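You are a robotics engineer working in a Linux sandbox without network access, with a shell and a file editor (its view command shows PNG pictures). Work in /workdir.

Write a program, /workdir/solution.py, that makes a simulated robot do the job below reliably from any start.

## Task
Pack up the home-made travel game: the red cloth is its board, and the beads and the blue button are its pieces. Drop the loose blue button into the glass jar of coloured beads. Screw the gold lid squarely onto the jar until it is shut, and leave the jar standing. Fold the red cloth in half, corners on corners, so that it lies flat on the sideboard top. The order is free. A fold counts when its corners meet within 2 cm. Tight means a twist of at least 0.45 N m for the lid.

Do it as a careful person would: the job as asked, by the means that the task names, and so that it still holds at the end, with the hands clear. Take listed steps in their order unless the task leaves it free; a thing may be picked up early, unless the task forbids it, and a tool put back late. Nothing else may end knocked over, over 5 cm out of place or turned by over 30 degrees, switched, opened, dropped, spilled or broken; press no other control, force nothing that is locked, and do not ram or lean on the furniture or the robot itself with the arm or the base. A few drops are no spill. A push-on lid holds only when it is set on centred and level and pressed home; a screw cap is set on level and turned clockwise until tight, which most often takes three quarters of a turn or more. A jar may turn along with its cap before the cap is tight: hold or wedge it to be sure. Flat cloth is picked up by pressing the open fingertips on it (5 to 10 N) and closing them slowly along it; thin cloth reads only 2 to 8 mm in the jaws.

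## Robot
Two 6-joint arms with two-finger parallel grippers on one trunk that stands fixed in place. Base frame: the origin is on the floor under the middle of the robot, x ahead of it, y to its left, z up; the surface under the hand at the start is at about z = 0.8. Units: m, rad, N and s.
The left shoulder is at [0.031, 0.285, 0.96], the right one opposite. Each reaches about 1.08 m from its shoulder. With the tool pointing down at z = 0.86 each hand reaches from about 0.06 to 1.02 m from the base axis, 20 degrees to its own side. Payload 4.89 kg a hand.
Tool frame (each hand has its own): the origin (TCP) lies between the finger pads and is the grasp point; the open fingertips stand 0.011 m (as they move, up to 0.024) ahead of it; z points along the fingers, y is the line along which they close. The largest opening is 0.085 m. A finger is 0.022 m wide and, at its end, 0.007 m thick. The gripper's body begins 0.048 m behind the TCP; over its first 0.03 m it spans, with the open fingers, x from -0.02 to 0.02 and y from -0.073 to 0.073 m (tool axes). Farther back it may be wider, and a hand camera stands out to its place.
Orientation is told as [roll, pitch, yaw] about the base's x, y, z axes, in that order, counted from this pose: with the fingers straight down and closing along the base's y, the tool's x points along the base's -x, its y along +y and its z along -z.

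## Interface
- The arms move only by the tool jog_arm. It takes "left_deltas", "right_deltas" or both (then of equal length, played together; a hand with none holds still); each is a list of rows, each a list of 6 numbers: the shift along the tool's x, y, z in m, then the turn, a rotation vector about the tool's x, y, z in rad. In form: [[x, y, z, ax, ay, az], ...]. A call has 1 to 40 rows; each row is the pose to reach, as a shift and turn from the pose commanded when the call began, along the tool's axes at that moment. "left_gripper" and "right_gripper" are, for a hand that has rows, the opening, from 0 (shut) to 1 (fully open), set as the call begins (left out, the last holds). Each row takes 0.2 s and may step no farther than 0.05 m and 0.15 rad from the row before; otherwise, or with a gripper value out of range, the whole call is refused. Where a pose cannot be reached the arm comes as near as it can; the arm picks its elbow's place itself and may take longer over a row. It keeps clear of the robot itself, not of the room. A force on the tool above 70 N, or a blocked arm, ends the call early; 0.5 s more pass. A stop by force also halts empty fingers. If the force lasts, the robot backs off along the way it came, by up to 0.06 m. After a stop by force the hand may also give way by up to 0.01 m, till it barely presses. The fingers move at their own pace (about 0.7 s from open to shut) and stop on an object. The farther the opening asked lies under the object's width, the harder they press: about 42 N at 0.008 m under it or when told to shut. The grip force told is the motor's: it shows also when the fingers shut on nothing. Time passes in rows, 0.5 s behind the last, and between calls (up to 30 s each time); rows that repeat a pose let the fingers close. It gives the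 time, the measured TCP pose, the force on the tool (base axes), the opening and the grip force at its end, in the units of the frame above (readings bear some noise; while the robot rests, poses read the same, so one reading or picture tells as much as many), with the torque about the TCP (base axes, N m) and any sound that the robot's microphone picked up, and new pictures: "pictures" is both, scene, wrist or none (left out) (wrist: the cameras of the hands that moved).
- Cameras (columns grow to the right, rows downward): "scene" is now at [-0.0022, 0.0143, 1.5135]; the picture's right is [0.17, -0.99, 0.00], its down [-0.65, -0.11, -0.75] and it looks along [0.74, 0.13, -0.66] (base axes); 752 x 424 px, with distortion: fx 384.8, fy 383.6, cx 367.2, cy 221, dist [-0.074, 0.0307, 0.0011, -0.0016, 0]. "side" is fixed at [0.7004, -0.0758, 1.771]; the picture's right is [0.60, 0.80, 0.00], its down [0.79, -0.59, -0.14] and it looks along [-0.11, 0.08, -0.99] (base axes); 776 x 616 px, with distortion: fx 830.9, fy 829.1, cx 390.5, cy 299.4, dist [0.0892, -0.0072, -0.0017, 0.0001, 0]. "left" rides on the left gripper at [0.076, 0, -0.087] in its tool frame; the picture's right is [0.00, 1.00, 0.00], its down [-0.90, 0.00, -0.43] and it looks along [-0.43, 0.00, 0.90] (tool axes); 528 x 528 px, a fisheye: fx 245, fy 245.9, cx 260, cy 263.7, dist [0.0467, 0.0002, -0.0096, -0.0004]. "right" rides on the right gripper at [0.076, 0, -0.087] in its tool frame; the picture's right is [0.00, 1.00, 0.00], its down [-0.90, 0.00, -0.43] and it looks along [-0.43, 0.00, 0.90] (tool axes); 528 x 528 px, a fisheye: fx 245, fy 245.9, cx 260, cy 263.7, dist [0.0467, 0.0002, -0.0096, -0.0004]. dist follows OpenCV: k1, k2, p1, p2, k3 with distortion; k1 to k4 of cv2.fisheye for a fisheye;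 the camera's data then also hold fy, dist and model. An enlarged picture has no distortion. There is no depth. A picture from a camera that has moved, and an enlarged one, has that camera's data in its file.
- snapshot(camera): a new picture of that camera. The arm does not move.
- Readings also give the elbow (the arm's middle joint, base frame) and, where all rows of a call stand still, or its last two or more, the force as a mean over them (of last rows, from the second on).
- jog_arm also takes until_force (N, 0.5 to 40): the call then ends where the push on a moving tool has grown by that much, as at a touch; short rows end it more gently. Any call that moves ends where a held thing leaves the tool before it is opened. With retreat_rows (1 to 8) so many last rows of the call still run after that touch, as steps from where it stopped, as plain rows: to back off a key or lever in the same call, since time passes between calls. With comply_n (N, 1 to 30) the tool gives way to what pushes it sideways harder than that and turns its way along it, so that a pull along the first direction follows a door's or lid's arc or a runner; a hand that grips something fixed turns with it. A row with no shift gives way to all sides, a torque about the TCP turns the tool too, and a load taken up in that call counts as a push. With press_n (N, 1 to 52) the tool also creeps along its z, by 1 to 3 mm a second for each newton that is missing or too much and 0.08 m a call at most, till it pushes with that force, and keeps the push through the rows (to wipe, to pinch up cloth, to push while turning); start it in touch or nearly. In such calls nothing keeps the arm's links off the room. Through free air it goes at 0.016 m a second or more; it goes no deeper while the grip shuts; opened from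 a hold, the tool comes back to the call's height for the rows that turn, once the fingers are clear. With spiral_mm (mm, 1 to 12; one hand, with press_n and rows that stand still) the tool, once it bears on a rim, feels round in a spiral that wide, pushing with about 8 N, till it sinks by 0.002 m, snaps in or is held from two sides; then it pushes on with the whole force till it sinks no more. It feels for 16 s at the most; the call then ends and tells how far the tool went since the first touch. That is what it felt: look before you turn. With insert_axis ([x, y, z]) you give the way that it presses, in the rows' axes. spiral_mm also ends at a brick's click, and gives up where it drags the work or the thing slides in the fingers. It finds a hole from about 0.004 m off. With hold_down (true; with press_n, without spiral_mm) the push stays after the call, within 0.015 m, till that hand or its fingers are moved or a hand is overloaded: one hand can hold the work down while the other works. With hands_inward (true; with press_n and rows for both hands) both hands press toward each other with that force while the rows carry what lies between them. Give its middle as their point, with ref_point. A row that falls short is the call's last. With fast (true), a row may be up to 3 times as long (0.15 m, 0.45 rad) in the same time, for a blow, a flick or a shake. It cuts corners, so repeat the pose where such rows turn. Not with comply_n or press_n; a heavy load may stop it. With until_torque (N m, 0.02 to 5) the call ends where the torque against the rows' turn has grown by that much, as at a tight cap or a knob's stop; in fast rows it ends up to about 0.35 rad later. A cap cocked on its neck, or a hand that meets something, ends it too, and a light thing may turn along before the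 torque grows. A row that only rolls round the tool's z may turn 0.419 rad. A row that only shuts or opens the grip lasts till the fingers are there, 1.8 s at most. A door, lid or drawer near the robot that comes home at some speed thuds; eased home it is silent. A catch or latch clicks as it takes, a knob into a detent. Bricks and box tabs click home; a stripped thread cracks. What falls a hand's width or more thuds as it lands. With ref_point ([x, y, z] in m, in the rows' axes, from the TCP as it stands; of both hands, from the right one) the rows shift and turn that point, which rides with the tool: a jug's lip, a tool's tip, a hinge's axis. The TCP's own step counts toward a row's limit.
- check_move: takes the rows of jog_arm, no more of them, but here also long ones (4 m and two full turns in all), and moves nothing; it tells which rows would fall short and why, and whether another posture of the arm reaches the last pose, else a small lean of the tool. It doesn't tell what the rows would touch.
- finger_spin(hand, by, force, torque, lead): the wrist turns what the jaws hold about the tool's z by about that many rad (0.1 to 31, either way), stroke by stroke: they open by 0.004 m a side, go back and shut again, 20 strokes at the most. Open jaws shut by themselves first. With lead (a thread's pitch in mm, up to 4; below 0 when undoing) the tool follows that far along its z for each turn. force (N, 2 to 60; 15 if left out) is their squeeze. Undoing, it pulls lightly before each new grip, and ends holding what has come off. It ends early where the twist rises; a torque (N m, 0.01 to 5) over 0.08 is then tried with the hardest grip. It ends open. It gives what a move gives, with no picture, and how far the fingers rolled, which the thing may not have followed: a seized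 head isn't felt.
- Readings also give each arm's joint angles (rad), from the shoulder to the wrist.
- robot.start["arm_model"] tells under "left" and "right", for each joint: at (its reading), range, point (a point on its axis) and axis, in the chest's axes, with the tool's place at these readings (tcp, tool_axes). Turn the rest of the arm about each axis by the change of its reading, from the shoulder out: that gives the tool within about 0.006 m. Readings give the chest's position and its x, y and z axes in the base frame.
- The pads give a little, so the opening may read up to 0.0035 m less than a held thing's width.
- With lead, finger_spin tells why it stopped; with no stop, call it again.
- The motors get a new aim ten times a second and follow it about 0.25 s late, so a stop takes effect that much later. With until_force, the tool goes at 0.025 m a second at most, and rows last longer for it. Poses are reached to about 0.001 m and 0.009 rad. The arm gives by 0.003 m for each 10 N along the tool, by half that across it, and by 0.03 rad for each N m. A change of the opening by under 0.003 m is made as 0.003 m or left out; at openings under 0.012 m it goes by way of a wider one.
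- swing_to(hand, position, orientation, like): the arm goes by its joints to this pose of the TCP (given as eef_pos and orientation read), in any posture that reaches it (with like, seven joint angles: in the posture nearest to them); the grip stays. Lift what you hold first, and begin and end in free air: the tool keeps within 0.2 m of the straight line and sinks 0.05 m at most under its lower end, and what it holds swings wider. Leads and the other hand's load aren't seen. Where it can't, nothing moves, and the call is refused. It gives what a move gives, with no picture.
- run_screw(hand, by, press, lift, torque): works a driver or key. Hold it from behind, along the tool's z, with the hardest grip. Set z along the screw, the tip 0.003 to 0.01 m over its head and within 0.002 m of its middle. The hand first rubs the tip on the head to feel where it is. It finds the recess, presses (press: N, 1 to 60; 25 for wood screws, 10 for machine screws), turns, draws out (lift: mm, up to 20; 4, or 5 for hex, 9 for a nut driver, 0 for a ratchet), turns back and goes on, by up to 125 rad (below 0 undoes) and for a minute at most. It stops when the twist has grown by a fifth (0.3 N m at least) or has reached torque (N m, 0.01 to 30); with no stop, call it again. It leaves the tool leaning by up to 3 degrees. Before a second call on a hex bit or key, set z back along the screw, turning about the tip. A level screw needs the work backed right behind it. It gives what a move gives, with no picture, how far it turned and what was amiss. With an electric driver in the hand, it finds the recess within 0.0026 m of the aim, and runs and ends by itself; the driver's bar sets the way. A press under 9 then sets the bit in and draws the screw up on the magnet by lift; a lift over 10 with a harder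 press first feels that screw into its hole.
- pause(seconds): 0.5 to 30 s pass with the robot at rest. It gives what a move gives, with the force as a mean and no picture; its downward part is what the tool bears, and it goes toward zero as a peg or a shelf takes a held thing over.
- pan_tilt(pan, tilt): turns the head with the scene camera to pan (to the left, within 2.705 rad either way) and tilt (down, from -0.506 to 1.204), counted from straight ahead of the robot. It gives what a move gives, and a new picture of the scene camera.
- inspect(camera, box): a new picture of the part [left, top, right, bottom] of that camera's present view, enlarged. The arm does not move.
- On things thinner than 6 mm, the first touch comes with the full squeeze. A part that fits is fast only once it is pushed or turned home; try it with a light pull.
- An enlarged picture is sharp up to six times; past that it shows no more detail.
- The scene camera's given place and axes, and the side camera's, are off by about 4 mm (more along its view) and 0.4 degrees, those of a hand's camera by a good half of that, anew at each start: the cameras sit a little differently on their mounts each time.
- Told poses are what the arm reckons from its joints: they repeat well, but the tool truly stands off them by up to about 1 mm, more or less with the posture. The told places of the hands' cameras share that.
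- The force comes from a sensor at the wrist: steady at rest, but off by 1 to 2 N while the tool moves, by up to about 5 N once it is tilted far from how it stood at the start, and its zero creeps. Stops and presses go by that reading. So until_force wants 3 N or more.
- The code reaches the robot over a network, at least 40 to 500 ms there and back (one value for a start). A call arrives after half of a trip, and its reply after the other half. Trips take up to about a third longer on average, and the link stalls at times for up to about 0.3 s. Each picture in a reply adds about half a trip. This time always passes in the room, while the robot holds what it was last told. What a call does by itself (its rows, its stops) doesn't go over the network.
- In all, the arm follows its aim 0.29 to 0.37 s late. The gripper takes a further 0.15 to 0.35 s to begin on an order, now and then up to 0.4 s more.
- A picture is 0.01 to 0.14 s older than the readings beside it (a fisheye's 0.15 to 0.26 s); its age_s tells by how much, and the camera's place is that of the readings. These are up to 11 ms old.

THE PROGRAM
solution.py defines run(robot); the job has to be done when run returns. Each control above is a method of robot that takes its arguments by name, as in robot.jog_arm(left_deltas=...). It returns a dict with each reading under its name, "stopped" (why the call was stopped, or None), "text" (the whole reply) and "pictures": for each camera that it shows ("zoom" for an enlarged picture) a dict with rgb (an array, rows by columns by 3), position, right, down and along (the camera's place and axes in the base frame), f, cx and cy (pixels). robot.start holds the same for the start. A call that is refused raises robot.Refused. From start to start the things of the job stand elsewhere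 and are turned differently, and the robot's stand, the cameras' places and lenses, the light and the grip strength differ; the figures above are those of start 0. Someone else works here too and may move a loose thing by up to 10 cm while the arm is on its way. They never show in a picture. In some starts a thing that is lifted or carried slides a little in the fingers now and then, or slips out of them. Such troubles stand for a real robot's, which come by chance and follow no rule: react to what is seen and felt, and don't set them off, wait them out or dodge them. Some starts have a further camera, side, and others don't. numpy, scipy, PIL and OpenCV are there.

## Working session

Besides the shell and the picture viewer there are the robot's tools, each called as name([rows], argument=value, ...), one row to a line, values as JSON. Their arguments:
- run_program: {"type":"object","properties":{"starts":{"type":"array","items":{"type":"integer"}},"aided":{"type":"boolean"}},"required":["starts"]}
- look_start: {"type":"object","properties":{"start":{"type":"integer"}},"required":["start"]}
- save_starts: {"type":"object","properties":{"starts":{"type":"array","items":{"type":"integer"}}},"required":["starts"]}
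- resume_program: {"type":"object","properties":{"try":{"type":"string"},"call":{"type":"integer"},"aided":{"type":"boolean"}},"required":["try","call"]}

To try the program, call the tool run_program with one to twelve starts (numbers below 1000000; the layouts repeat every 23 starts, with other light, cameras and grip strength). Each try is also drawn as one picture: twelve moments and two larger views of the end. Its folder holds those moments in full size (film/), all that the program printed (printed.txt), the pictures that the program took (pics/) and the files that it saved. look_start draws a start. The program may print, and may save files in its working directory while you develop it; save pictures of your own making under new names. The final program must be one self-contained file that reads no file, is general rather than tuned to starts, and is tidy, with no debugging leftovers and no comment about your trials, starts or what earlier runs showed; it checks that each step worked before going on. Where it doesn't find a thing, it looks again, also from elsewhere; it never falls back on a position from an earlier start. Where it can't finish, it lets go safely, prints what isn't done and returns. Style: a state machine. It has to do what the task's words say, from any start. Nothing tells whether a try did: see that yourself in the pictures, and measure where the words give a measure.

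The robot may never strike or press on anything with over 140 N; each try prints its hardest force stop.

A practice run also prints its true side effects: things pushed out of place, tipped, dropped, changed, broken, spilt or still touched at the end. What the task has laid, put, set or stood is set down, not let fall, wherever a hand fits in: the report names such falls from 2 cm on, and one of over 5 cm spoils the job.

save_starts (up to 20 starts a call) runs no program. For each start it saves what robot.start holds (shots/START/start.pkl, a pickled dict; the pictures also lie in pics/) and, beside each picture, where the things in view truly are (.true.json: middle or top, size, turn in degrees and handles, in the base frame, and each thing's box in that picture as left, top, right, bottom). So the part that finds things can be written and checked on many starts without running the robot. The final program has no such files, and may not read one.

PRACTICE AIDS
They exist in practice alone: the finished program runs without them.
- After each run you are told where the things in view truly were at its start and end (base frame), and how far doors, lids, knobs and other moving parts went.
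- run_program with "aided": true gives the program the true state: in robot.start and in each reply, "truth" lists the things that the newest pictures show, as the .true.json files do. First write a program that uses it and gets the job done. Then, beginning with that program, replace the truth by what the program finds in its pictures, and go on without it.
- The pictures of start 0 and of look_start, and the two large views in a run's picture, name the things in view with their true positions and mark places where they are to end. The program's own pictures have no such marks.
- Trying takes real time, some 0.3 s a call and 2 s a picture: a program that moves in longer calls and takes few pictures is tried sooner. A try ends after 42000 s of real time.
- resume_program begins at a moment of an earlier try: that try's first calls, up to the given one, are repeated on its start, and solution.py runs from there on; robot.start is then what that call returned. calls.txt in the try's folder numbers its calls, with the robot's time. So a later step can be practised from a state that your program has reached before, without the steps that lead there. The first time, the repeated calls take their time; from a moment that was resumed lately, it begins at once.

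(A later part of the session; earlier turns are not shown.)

View /workdir/dev/m.png

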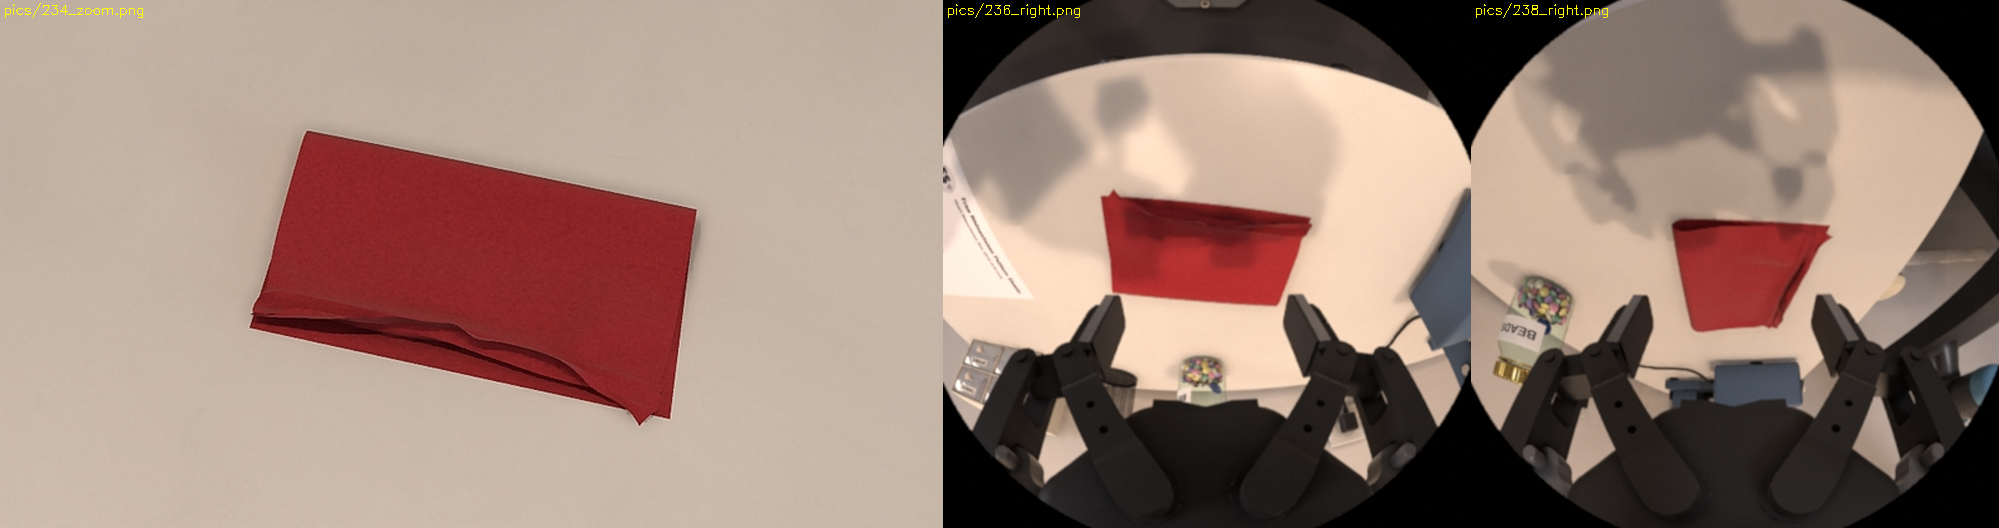

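```bash
cd /workdir && md5sum solution.py dev/final_v1.py && wc -l solution.py src/* && ls runs | tail -8 && cat dev/build.sh && cat dev/x_cloth.py
```

```text
976505c32977ad0a69a8f3563dfc5624  solution.py
976505c32977ad0a69a8f3563dfc5624  dev/final_v1.py
  1363 solution.py
   234 src/a_body.py
   369 src/b_eyes.py
   765 src/c_job.py
  2731 total
040_start206
040_start207
040_start208
040_start209
040_start210
040_start211
041_start204
042_start204
cd /workdir
cat src/a_body.py src/b_eyes.py src/c_job.py > dev/sol.py
if [ "$1" = final ]; then grep -v "print('DBG" dev/sol.py > solution.py; else cat dev/sol.py dev/wrap.py $1 > solution.py; fi


def run(robot):
    job = Job(_Spy(robot))
    r = job.arms.robot.snapshot(camera="scene")
    job.done = {JAR_OUT, BUTTON_IN, LID_SHUT, JAR_BACK}
    job.lid_on, job.goal = True, FOLDED
    job.run()
```

```bash
cd /workdir && cat src/c_job.py
```

```text
# ---------------------------------------------------------------- planning

AMPLE, TIGHT = 0.02, 0.008      # clearances: more is no better, less will not do
PINCH = 0.019                   # the opening with which the cloth is pinched
CREEP = 0.011                   # how far the cloth slides toward its far edge as that is lifted
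LIP = 0.018                     # how much of the pinched edge is left standing up, to be smoothed out
BENDS = 0.01                    # the length of cloth that goes into the fold and the pinched edge
LID_SEATED = 0.1208             # the TCP's height over the table when the held lid is on the thread


def around(xy, reach):
    return xy - reach, xy + reach


def roomiest(options, clearance):
    """Of some (cost, option), the one with the most clearance for its cost; None if all are too tight."""
    best, best_score = None, -np.inf
    for cost, option in sorted(options, key=lambda pair: pair[0]):
        if AMPLE - cost <= best_score:
            break
        clear = min(AMPLE, clearance(option))
        if clear >= TIGHT and clear - cost > best_score:
            best, best_score = option, clear - cost
    return best


def best_grip(grip, places, solids, hands=tuple(SIDE)):
    """The (hand, twist, pitch) with which a thing can be gripped at all of some places, or None."""
    outline = hand_outline(grip.opening)
    options = [(0.0015 * (rank + abs(turn)) + 0.01 * max(np.linalg.norm(places - shoulder(hand)[:2], axis=1)),
                (hand, bearing(hand, places[0]) + turn, pitch))
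               for hand, (rank, pitch), turn in product(hands, enumerate(grip.pitches), np.linspace(-2.6, 2.6, 21))]

    def clearance(option):
        poses = [pose for xy in places for pose in way_in(grip_pose(grip, xy, *option[1:]))]
        return room(option[0], poses, outline, solids)

    return roomiest(options, clearance)


def low_way(hand, start, goal, floor, outline, solids):
    """Poses from start to goal that stay as near the height `floor` as things allow, or None."""
    ends = [room(hand, [pose], outline, solids) - 0.001 for pose in (start, goal)]
    first, last = (pose.raised(floor - pose.tcp[2]) for pose in (start, goal))
    sideways = unit(np.cross(UP, last.tcp - first.tcp))
    best, least = None, np.inf
    bends = product([(0.1,), (0.5,), (0.9,), (0.1, 0.9)], (-0.03, 0.03, -0.06, 0.06, -0.12, 0.12))
    for shares, swerve in [((), 0), *bends]:
        knots = [first, *(first.toward(last, share).shifted(swerve * sideways) for share in shares), last]
        poses = [a.toward(b, part) for a, b in zip(knots, knots[1:])
                 for part in np.linspace(0, 1, 2 + int(np.linalg.norm(b.tcp - a.tcp) / 0.018))[:-1]] + [last]
        gone = np.r_[0, np.cumsum(np.linalg.norm(np.diff([pose.tcp for pose in poses], axis=0), axis=1))]
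        if 0.01 * gone[-1] >= least:
            continue
        needs = np.minimum(0.012, np.minimum(ends[0] + gone / 4, ends[1] + (gone[-1] - gone) / 4))
        lifts = [next((lift for lift in np.arange(0, 0.2, 0.01)
                       if room(hand, [pose.raised(lift)], outline, solids) >= need), np.inf)
                 for pose, need in zip(poses, needs)]
        cost = 0.018 * sum(lifts) + 0.01 * gone[-1]
        if cost < least:
            least = cost
            best = [pose.raised(max(lifts[max(i - 1, 0):i + 2])) for i, pose in enumerate(poses)] + [goal]
    return best


def pressing_pose(xy, height, twist, pitch, toward):
    """The leaning pose in which the lowest edge of the shut fingertips lies on a point."""
    pose = Pose(np.zeros(3), twist).pitched(pitch, toward)
    tips = np.array(list(product((-0.011, 0.011), (-0.007, 0.007), [tip_reach(0)]))) @ pose.axes.T
    return pose._replace(tcp=over(xy, height) - tips[tips[:, 2] < tips[:, 2].min() + 0.001].mean(0))


def best_pull(grip, xy, solids):
    """The (hand, pose, shift) that slides a flat thing just far enough to be gripped, or None."""
    shut, options = hand_outline(0), []
    leans = [(0.35, 0), (0.6, 0), (0.8, 0), *product((0.6, 0.9), (-1.6, -1.05, 1.05, 1.6))]
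    for away in np.linspace(-1.5, 1.5, 7):
        distance = next((distance + 0.012 for distance in np.arange(0.02, 0.21, 0.02)
                         if best_grip(grip, [xy - distance * heading(away)], solids)), None)
        if distance is None:
            continue
        for hand, askew, (pitch, spin), short in product(SIDE, (0, -0.25, 0.25), leans, (0.002, 0.006)):
            pose = pressing_pose(xy - short * heading(away), grip.top, away + spin, pitch, away + askew)
            awkward = pitch + abs(away) + abs(askew) + abs(spin) + 20 * distance
            options.append((0.001 * awkward + 1.2 * short + 0.01 * np.linalg.norm(pose.tcp - shoulder(hand)),
                            (hand, pose, -distance * heading(away))))

    def clearance(option):
        hand, pose, pull = option
        track = np.array([over(xy + share * pull, 0) for share in np.linspace(0.25, 1, 7)])
        poses = way_in(pose) + [pose.shifted(share * pull) for share in (0.15, 0.3, 0.6)] + way_in(pose.shifted(pull))
        return min(room(hand, poses, shut, solids), gap(track, solids) - grip.radius) + 0.007

    return roomiest(options, clearance)


def holding_way(xy):
    """The holder's poses from the cruising height to the jar."""
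    hold = holding_pose(xy)
    beside = hold.shifted(-0.08 * hold.axes[:2, 2]).raised(0.01)
    return [beside.raised(CRUISE - beside.tcp[2]), beside, beside.toward(hold, 0.5), hold]


def holder_solids(xy):
    """The room that the holder's fingers, camera, body, wrist and forearm take at the jar."""
    pose = holding_pose(xy)
    back, arm = -unit(pose.axes[:2, 2]), arm_line(HOLDER, pose)
    solids = [Solid(xy + distance * back, (0, 0), radius, top) for distance, radius, top in
              ((0.06, 0.08, 0.08), (0.087, 0.024, 0.16), (0.16, 0.05, 0.13), (0.25, 0.1, 0.16))]
    if arm is not None:
        solids += [Solid(point[:2], (0, 0), 0.06, point[2] - TABLE + 0.06) for point in arm[1::2]]
    return solids


def looking_pose(hand, xy):
    twist = bearing(hand, xy)
    return Pose(over(xy, CRUISE - TABLE), twist).pitched(0.3, twist)


def mouth_pose(hand, xy):
    """The pose with the shut fingertips just over the open jar's mouth."""
    twist = bearing(hand, xy)
    return Pose(over(xy, 0.122), twist).pitched(0.25, twist).backed(tip_reach(0))


def tipping_way(xy):
    """The holder's poses that take the lid between two corners of the pads and swing it up and past its rim."""
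    twist, way = holding_pose(xy).twist, []
    for height, pitch in ((0.0085, 0.85), (0.042, 0.85), (0.042, -1.2), (0.037, -1.2)):
        pose = Pose(over(xy, height), twist).pitched(pitch, twist)
        way.append(pose._replace(tcp=pose.tcp - pose.axes @ [0.007, 0, tip_reach(0.061) - 0.004]))
    return way


def turning_pose(xy, height):
    """The turner's pose over the jar, wound back for a long clockwise turn."""
    return Pose(over(xy, height), bearing(TURNER, xy) + 2.2)


def corner_pose(cloth, hand, corner, inset, height):
    """The pose, camera outward, with the shut fingertips over the cloth's side, `inset` along it from a corner."""
    twist = np.arctan2(*cloth.along[::-1]) - SIDE[hand] * np.pi / 2
    xy = corner + inset * cloth.along - 0.013 * cloth.outward(hand)
    return Pose(over(xy, height), twist).pitched(0.05, twist).backed(tip_reach(0))


def fold_way(cloth, hand):
    """An arch of poses from the pinch at a far corner to the near corner.

    The arch is high, since a shallow pull drags the cloth. On the way down the hand turns over
    with the cloth, so that the pinched edge comes to lie unrolled.
    """
    start = corner_pose(cloth, hand, cloth.far[hand], -0.012, 0.004)
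    end = corner_pose(cloth, hand, cloth.near[hand], LIP + CREEP, 0.014)
    rise, axis = 0.42 * np.linalg.norm(end.tcp - start.tcp), np.cross([*cloth.along, 0], UP)
    way = []
    for angle in np.linspace(0, np.pi, 17):
        tips = start.toward(end, (1 - np.cos(angle)) / 2).backed(-tip_reach(0)).raised(rise * np.sin(angle))
        lean = tips.lean + np.interp(angle, [np.pi / 2, 2.3], [0, 0.9]) * axis
        way.append(tips._replace(lean=lean).backed(tip_reach(0)))
    return way


# ---------------------------------------------------------------- the job

JAR_OUT = "the jar stands where it can be held"
BUTTON_IN = "the button is in the jar"
LID_SHUT = "the lid is screwed shut"
FOLDED = "the cloth is folded"
JAR_BACK = "the jar stands in its own place"
TRIES = 6


class Load(NamedTuple):
    """What a hand carries, the pose in which it was gripped and where it stood."""
    hand: str
    name: str
    pose: Pose
    xy: np.ndarray


class Job:
    """The state machine. A state is a method that gives the next one; a Setback leads to recover."""

    def __init__(self, robot):
        self.arms = Arms(robot)
        self.cloth = None
        self.places = {}            # of the round things that stand on the top
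        self.fixtures = {}          # solids for the wall, the press and the drawer box
        self.jar_home = None
        self.load = None
        self.jar_held = False
        self.lid_on = False
        self.lid_upturned = False
        self.lid_turn = 0.0
        self.goal = None
        self.done = set()
        self.setbacks = []

    def run(self):
        state = self.find_board
        while state:
            print(f"{self.arms.reading['t']:.0f} s: {state.__name__}")
            try:
                state = state()
            except Setback as setback:
                print("   ", setback)
                self.setbacks.append(self.goal)
                state = self.recover if self.setbacks.count(self.goal) <= TRIES else self.finish

    # ------------------------------------------------------------ shared steps

    def look_of(self, name):
        return SHUT_JAR if name == "jar" and self.lid_on else LOOKS[name]

    def solids(self, but=None):
        solids = [solid for group in self.fixtures.values() for solid in group]
        for name in self.places.keys() - {but}:
            size = GRIPS.get(name) or LOOKS[name]._replace(radius=0.041, top=0.099)
            solids.append(Solid(self.places[name], (0, 0), size.radius, size.top))
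        if self.jar_held:
            solids += holder_solids(self.places["jar"])
        if FOLDED in self.done:
            corners = [*self.cloth.near.values(), *self.cloth.far.values()]
            solids.append(Solid(self.cloth.middle, np.ptp(corners, axis=0) / 2, 0, 0.015))
        return solids

    def place_of(self, name):
        if name not in self.places:
            raise Setback(f"the {name} has not been found")
        return self.places[name]

    def sight(self, view, name):
        """Update a thing's place from a view; tells whether the view shows it."""
        look, expected = self.look_of(name), self.places[name]
        xy, fit = fit_round(view, look, expected)
        if np.linalg.norm(xy - expected) < 0.003:
            fit += 0.2                              # glare or shade may hide a part of the outline
        if fit < 0.7:
            others = [fit_round(view, look, guess) for guess in guess_round([view], look, around(expected, 0.14))]
            xy, fit = max([(xy, fit), *others], key=lambda pair: pair[1])
        if fit >= 0.55:
            self.places[name] = xy
        return fit >= 0.55

    def confirm(self, hand, name, within=0.008):
        """Look with a hand: the thing has to be where it is thought to be. Gives its exact place."""
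        expected, view = self.place_of(name), self.arms.look(hand)
        if name not in [thing for thing in self.places if self.sight(view, thing)]:
            raise Setback(f"the {name} is not to be seen where it was")
        off = np.linalg.norm(self.places[name] - expected)
        if off > within:
            raise Setback(f"the {name} is {100 * off:.1f} cm from where it was")
        return self.places[name]

    def make_way_for(self, hand):
        if not self.jar_held:
            self.arms.park(OTHER[hand])

    def holds(self, hand, name):
        least, most = GRIPS[name].widths
        return least < self.arms.width(hand) < most

    def pick(self, name, choice):
        """Close in on a thing, looking at it on the way, and grip it."""
        if choice is None:
            raise Setback(f"there is no room to grip the {name}")
        (hand, twist, pitch), arms, grip = choice, self.arms, GRIPS[name]
        self.make_way_for(hand)
        arms.travel({hand: grip_pose(grip, self.places[name], twist, pitch).backed(0.1)}, grip.opening)
        higher = grip.on_cloth * (self.cloth.distance(self.places[name]) < grip.radius + 0.01)
        for distance in (0.04, 0.004 if name == "button" else 0.0):
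            pose = grip_pose(grip, self.confirm(hand, name), twist, pitch).raised(higher)
            arms.move({hand: [pose.backed(distance)]}, step=0.01, rest=1, until_force=8)
        if name == "button":
            arms.lower_to_touch(hand, 0.012)
            arms.move({hand: [arms.pose(hand).raised(grip.tips)]})
        arms.stay([hand], opening=0)
        if not self.holds(hand, name):
            raise Setback(f"the jaws read {1000 * arms.width(hand):.1f} mm, which is not the {name}")
        self.load = Load(hand, name, arms.pose(hand), self.places.pop(name))

    def carry(self, goal):
        """Carry the load to a pose, no higher over the top than need be."""
        (hand, name, gripped, xy), arms = self.load, self.arms
        outline = np.vstack([hand_outline(arms.width(hand)),
                             (standing_outline(GRIPS[name], xy) - gripped.tcp) @ gripped.axes])
        way = low_way(hand, arms.pose(hand), goal, gripped.tcp[2] + CARRYING, outline, self.solids())
        if way is None:
            raise Setback(f"there is no clear way for the {name}")
        arms.move({hand: way}, step=0.02, rest=1)
        if not self.holds(hand, name):
            raise Setback(f"the {name} has left the fingers")

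    def put(self, xy):
        """Set the load down at a place, turned as it was, and see that it stands there."""
        (hand, name, gripped, origin), arms = self.load, self.arms
        self.carry(gripped.shifted(xy - origin).raised(CARRYING))
        if not arms.lower_to_touch(hand, CARRYING + 0.02):
            raise Setback(f"the {name} does not come to rest")
        self.load, self.places[name] = None, xy
        arms.stay([hand], opening=GRIPS[name].opening)
        arms.move({hand: [arms.pose(hand).backed(0.06)]}, step=0.02, rest=1)
        self.confirm(hand, name, within=0.03)

    def release_jar(self):
        if self.jar_held:
            self.arms.stay([HOLDER], opening=WIDE)
            self.jar_held = False
            self.arms.move({HOLDER: holding_way(self.places["jar"])[1::-1]}, step=0.025)

    # ------------------------------------------------------------ states: looking and choosing

    def find_board(self):
        """Find the cloth, around which the game lies."""
< truncated lines 316-468 >
..."):
            arms.move({hand: [mouth.raised(0.025)]}, step=0.02)
            raise Setback("the button did not get into the jar's mouth")
        self.load = None
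        arms.stay([hand], rows=3, opening=0.027)
        arms.move({hand: [mouth.raised(0.025)]}, step=0.02)
        return self.check_button

    def check_button(self):
        """Peer into the jar from one side after the other: the button has to lie on the beads."""
        arms, jar = self.arms, self.place_of("jar")
        hand = min(SIDE, key=lambda hand: np.linalg.norm(arms.pose(hand).tcp[:2] - jar))
        mouth = mouth_pose(hand, jar).raised(0.025)
        self.make_way_for(hand)
        for twist in mouth.twist + np.array([1.6, 0, -1.6]):
            arms.move({hand: [mouth._replace(twist=twist).shifted(0.06 * heading(twist))]}, opening=0.027, rest=1)
            blue, seen = arms.look(hand).sample("blue", plane(around(jar, 0.034), 0, 0.001, 0.042))
            print('DBG blue', np.sum(seen & (blue > 0.17)))
            if np.sum(seen & (blue > 0.17)) >= 30:
                return self.achieved()
        raise Setback("the button is not to be seen in the jar")

    # ------------------------------------------------------------ states: lid

    def upright_lid_grip(self, xy):
        solids = self.solids(but="lid") + holder_solids(self.place_of("jar"))
        return best_grip(GRIPS["lid"]._replace(pitches=(0.0,)), [xy], solids, [TURNER])

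    def room_for_lid(self, xy):
        """Whether the lid could be taken at a place in the way that it has to be taken next."""
        if self.cloth.distance(xy) < 0.045:
            return False
        if not self.lid_upturned:
            return self.upright_lid_grip(xy) is not None
        first, *_, last = tipping_way(xy)
        poses = [first.backed(0.08), *way_in(first), first.toward(last, 0.5), *way_in(last)]
        return room(HOLDER, poses, hand_outline(WIDE), self.solids(but="lid")) >= TIGHT

    def bring_lid(self):
        """Where there is no room for the grip that the lid needs next, lay it where there is."""
        if self.lid_on:
            return self.hold_jar
        cloth, grip, lid, solids = self.cloth, GRIPS["lid"], self.place_of("lid"), self.solids(but="lid")
        if not self.room_for_lid(lid):
            spots = [cloth.middle + ahead * cloth.along + aside * cloth.outward("left")
                     for ahead, aside in product(np.arange(-0.08, 0.2, 0.02), np.arange(-0.14, 0.19, 0.04))]
            spot = roomiest([(0.02 * np.linalg.norm(xy - lid), xy) for xy in spots],
                            lambda xy: self.room_for_lid(xy) * (gap(standing_outline(grip, xy), solids) - 0.02))
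            if spot is None:
                raise Setback("there is no free spot for the lid")
            self.pick("lid", best_grip(grip, [lid, spot], solids))
            self.put(spot)
        return self.turn_lid_over if self.lid_upturned else self.hold_jar

    def turn_lid_over(self):
        """Stand the upturned lid on its rim, leaning so far that it settles the right way up."""
        arms = self.arms
        self.make_way_for(HOLDER)
        arms.travel({HOLDER: looking_pose(HOLDER, self.places["lid"])}, WIDE)
        way = tipping_way(self.confirm(HOLDER, "lid"))
        arms.travel({HOLDER: way[0].backed(0.08)})
        arms.move({HOLDER: way[:1]}, step=0.01, until_force=8)
        arms.stay([HOLDER], opening=0)
        if not self.holds(HOLDER, "lid"):
            raise Setback("the fingers have missed the lid")
        arms.move({HOLDER: way[1:]}, step=0.01)
        arms.lower_to_touch(HOLDER, 0.012, force=3)
        arms.stay([HOLDER], rows=5, opening=WIDE)
        self.lid_upturned = False
        return self.survey

    def hold_jar(self):
        """Grip the jar's body from the side, while the turner's camera watches from above."""
        arms, jar = self.arms, self.place_of("jar")
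        way = holding_way(jar)
        if room(HOLDER, way, hand_outline(WIDE), self.solids(but="jar")) < TIGHT / 2:
            self.done.discard(JAR_OUT)
            raise Setback("there is no room to hold the jar where it stands")
        self.make_way_for(HOLDER)
        arms.travel({HOLDER: way[0]}, WIDE)
        arms.move({HOLDER: [way[1].raised(0.03)]})
        arms.move({HOLDER: [way[1]]}, step=0.01, until_force=8)
        arms.travel({TURNER: turning_pose(jar, 0.17)}, WIDE)
        arms.move({HOLDER: holding_way(self.confirm(TURNER, "jar"))[1:]}, step=0.01, until_force=6)
        self.jar_held = True
        arms.stay([HOLDER], opening=0)
        if not 0.066 < arms.width(HOLDER) < 0.075:
            raise Setback("the holder has not got the jar")
        self.confirm(TURNER, "jar")
        return self.screw_lid if self.lid_on else self.pick_lid

    def pick_lid(self):
        self.pick("lid", self.upright_lid_grip(self.place_of("lid")))
        return self.seat_lid

    def lid_in_fingers(self):
        """The height of the held lid's top over the turner's TCP, as the turner's camera shows it."""
        tcp = self.arms.pose(TURNER).tcp
        look = LOOKS["lid"]._replace(top=tcp[2] - TABLE - 0.0065)
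        return disc_height(self.arms.look(TURNER), look, tcp[:2]) - tcp[2]

    def seat_lid(self):
        """Centre the lid over the mouth and let it feel its way onto the thread."""
        arms, gripped = self.arms, self.lid_in_fingers()
        self.carry(turning_pose(self.places["jar"], LID_SEATED + 0.028))
        arms.lower_to_touch(TURNER, 0.04, force=3)
        for feeling in ({"press_n": 4}, {"press_n": 8, "spiral_mm": 6}):
            if not self.holds(TURNER, "lid"):
                raise Setback("the lid has left the fingers")
            arms.stay([TURNER], rows=5, **feeling)
            slide = self.lid_in_fingers() - gripped
            proud = arms.pose(TURNER).tcp[2] + slide - TABLE - LID_SEATED
            print('DBG lid', round(gripped, 4), round(slide, 4), round(proud, 4))
            if not -0.006 < slide < 0.009 or proud > 0.013:
                break
            if abs(proud) < 0.0035:
                self.load, self.lid_on = None, True
                return self.screw_lid
        self.lid_upturned = abs(slide) < 0.003 and 0.006 < proud < 0.013
        arms.move({TURNER: [arms.pose(TURNER).raised(0.028)]}, step=0.01)
        raise Setback("the lid seems to be upside down" if self.lid_upturned else "the lid is not on the thread")

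    def screw_lid(self):
        """Turn the lid clockwise, with a fresh grip for each stroke, until it is snug."""
        arms, jar = self.arms, self.places["jar"]
        height, snug = LID_SEATED, False
        for _ in range(4):
            start = turning_pose(jar, height)
            arms.stay([TURNER], opening=0.07)
            arms.follow({TURNER: [start.raised(arms.pose(TURNER).tcp[2] - start.tcp[2])]})
            arms.move({TURNER: [start]}, step=0.005, until_force=6)
            arms.stay([TURNER], opening=0)
            for _ in range(5):
                if not self.holds(TURNER, "lid"):
                    raise Setback("the turner has not got the lid")
                snug = snug or arms.jog({TURNER: np.outer([1, 2, 3, 4, 5, 6, 7, 8, 8], [0, 0, 0, 0, 0, 0.1])},
                                        press_n=6, until_torque=0.25)
            self.lid_turn += start.twist - arms.pose(TURNER).twist
            if snug:
                return self.tighten_lid if self.lid_turn > 2.0 else self.free_lid
            height = arms.pose(TURNER).tcp[2] - TABLE
        raise Setback("the lid does not get snug")

    def free_lid(self):
        """A lid that binds this early is cocked: turn it back until it lies loose on the neck."""
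        pose = self.arms.pose(TURNER)
        self.arms.follow({TURNER: [pose._replace(twist=pose.twist + self.lid_turn + 0.4)]})
        self.lid_turn = 0.0
        raise Setback("the lid was not square on the thread")

    def tighten_lid(self):
        """Turn on in small steps until the lid is well past tight, then let go and look at it."""
        arms = self.arms
        for _ in range(30):
            arms.jog({TURNER: [[0, 0, 0, 0, 0, 0.025]] * 2})
            if arms.twisting(TURNER) > 0.65:
                break
        print(f"    {arms.twisting(TURNER):.2f} N m after {self.lid_turn / 2 / np.pi:.2f} turns")
        if arms.twisting(TURNER) < 0.55:
            raise Setback("the lid is not tight")
        arms.stay([TURNER], opening=0.07)
        arms.move({TURNER: [arms.pose(TURNER).raised(0.06)]}, step=0.02, rest=1)
        self.confirm(TURNER, "jar")
        arms.park(TURNER)
        self.release_jar()
        return self.achieved()

    # ------------------------------------------------------------ states: cloth

    def see_cloth(self):
        cloth = find_cloth([self.arms.look(hand) for hand in SIDE], around(self.cloth.middle, 0.25))
        if cloth is None:
            raise Setback("the cloth is not to be seen")
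        return cloth

    def check_spread(self):
        cloth = self.cloth
        if min(map(cloth.length, SIDE)) * cloth.width < 0.8 * np.prod(CLOTH):
            raise Setback("the cloth does not lie open")
        if min(room(hand, fold_way(cloth, hand), hand_outline(PINCH), self.solids()) for hand in SIDE) <= 0:
            self.done.discard(JAR_OUT)
            raise Setback("there is no room for the fold")

    def pinching(self):
        return [hand for hand in SIDE if SHUT < self.arms.width(hand) < 0.009]

    def pinch_cloth(self):
        """Pinch up the two far corners."""
        arms = self.arms
        self.check_spread()
        arms.travel({hand: fold_way(self.cloth, hand)[6].raised(0.02) for hand in SIDE}, PINCH)
        self.cloth = cloth = self.see_cloth()
        print('DBG cloth', cloth)
        self.check_spread()
        for deeper in (0.0, 0.005, 0.01):
            empty = [hand for hand in SIDE if hand not in self.pinching()]
            poses = {hand: fold_way(cloth, hand)[0].shifted(-deeper * cloth.along) for hand in empty}
            arms.move({hand: [pose.raised(0.015)] for hand, pose in poses.items()}, opening=PINCH)
            arms.move({hand: [pose.raised(0.003)] for hand, pose in poses.items()})
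            arms.stay(empty, rows=5, press_n=8)
            arms.stay(empty, opening=0, press_n=8)
            if len(self.pinching()) == 2:
                return self.fold_cloth
        raise Setback("a corner of the cloth does not come up")

    def fold_cloth(self):
        """Carry the far corners over, and lay them on the near ones where those are seen to lie."""
        arms, cloth = self.arms, self.cloth
        ways = {hand: fold_way(cloth, hand) for hand in SIDE}
        self.carry_corners(ways, slice(1, 4))
        self.carry_corners(ways, slice(4, 9))
        near = self.see_cloth().near
        print('DBG near', near)
        self.cloth = Cloth(near, {hand: cloth.far[hand] + near[hand] - cloth.near[hand] for hand in SIDE})
        for hand, way in ways.items():
            change = near[hand] - cloth.near[hand] - CREEP * cloth.along
            way[9:] = [pose.shifted(min(1, step / 4) * change) for step, pose in enumerate(way[9:], 1)]
        self.carry_corners(ways, slice(9, None))
        arms.move({hand: [way[-1].raised(0.004)] for hand, way in ways.items()}, opening=0.025, rest=3)
        arms.move({hand: [way[-1].raised(0.008).backed(0.04)] for hand, way in ways.items()}, step=0.01)
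        return self.smooth_corners

    def carry_corners(self, ways, stretch):
        """Take the corners along a stretch of their ways. If one is lost, the other is laid back."""
        arms = self.arms
        if arms.follow({hand: way[stretch] for hand, way in ways.items()}, rest=1) or len(self.pinching()) < 2:
            reached = np.argmin([np.linalg.norm(pose.tcp - arms.pose("left").tcp) for pose in ways["left"]])
            arms.follow({hand: way[reached::-1] for hand, way in ways.items()})
            raise Setback("a corner of the cloth has left the fingers")

    def smooth_corners(self):
        """Stroke the upper corners outward with the shut fingertips, and press them flat."""
        arms, cloth = self.arms, self.cloth
        for end in (LIP - 0.009, LIP - 0.021):
            arms.move({hand: [corner_pose(cloth, hand, cloth.near[hand], end + inset, height)
                              for inset, height in ((0.029, 0.03), (0.022, 0.012), (0, 0.005))]
                       for hand in SIDE}, step=0.01, rest=1, opening=0)
            arms.stay(SIDE, rows=10, press_n=6)
            arms.move({hand: [arms.pose(hand).raised(0.03)] for hand in SIDE})
        return self.check_fold

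    def check_fold(self):
        """Corners that miss each other show as an outline that is longer or wider than half the cloth."""
        spread = self.cloth
        self.arms.move({hand: [fold_way(spread, hand)[8].shifted(-0.06 * spread.along)] for hand in SIDE}, rest=1)
        self.cloth = cloth = self.see_cloth()
        print('DBG folded', cloth, [np.linalg.norm(cloth.far[h] - cloth.near[h]) for h in SIDE])
        miss = max(cloth.width - spread.width,
                   *(abs(2 * cloth.length(hand) + BENDS - spread.length(hand)) for hand in SIDE))
        if miss > 0.018:
            raise Setback(f"the corners miss each other by about {100 * miss:.1f} cm")
        return self.achieved()

    # ------------------------------------------------------------ states: setbacks and the end

    def let_go(self):
        """Set down what is carried, open both hands and draw them clear, whatever else fails."""
        for step in (self.put_load_back, self.lower_load, self.open_and_rise, self.release_jar):
            try:
                step()
            except Setback as setback:
                print("   ", setback)

    def put_load_back(self):
        if self.load and self.holds(self.load.hand, self.load.name):
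            self.put(self.load.xy)

    def lower_load(self):
        load, self.load = self.load, None
        if load and self.holds(load.hand, load.name):
            self.arms.lower_to_touch(load.hand, self.arms.pose(load.hand).tcp[2] - load.pose.tcp[2] + 0.005)

    def open_and_rise(self):
        arms = self.arms
        for hand in [TURNER] if self.jar_held else SIDE:
            if SHUT < arms.width(hand) < WIDE - 0.003:
                arms.stay([hand], opening=arms.width(hand) + 0.012)
            if arms.pose(hand).tcp[2] < CRUISE - 0.005:
                arms.follow({hand: [arms.pose(hand).overhead()]}, step=0.02)
        if self.jar_held:
            arms.park(TURNER)

    def recover(self):
        self.let_go()
        return self.survey if self.cloth else self.find_board

    def finish(self):
        self.let_go()
        try:
            self.arms.park(*SIDE)
        except Setback as setback:
            print("   ", setback)
        for goal in (BUTTON_IN, LID_SHUT, FOLDED, JAR_BACK):
            print("done:" if goal in self.done else "NOT done:", goal)


def run(robot):
    Job(robot).run()
```

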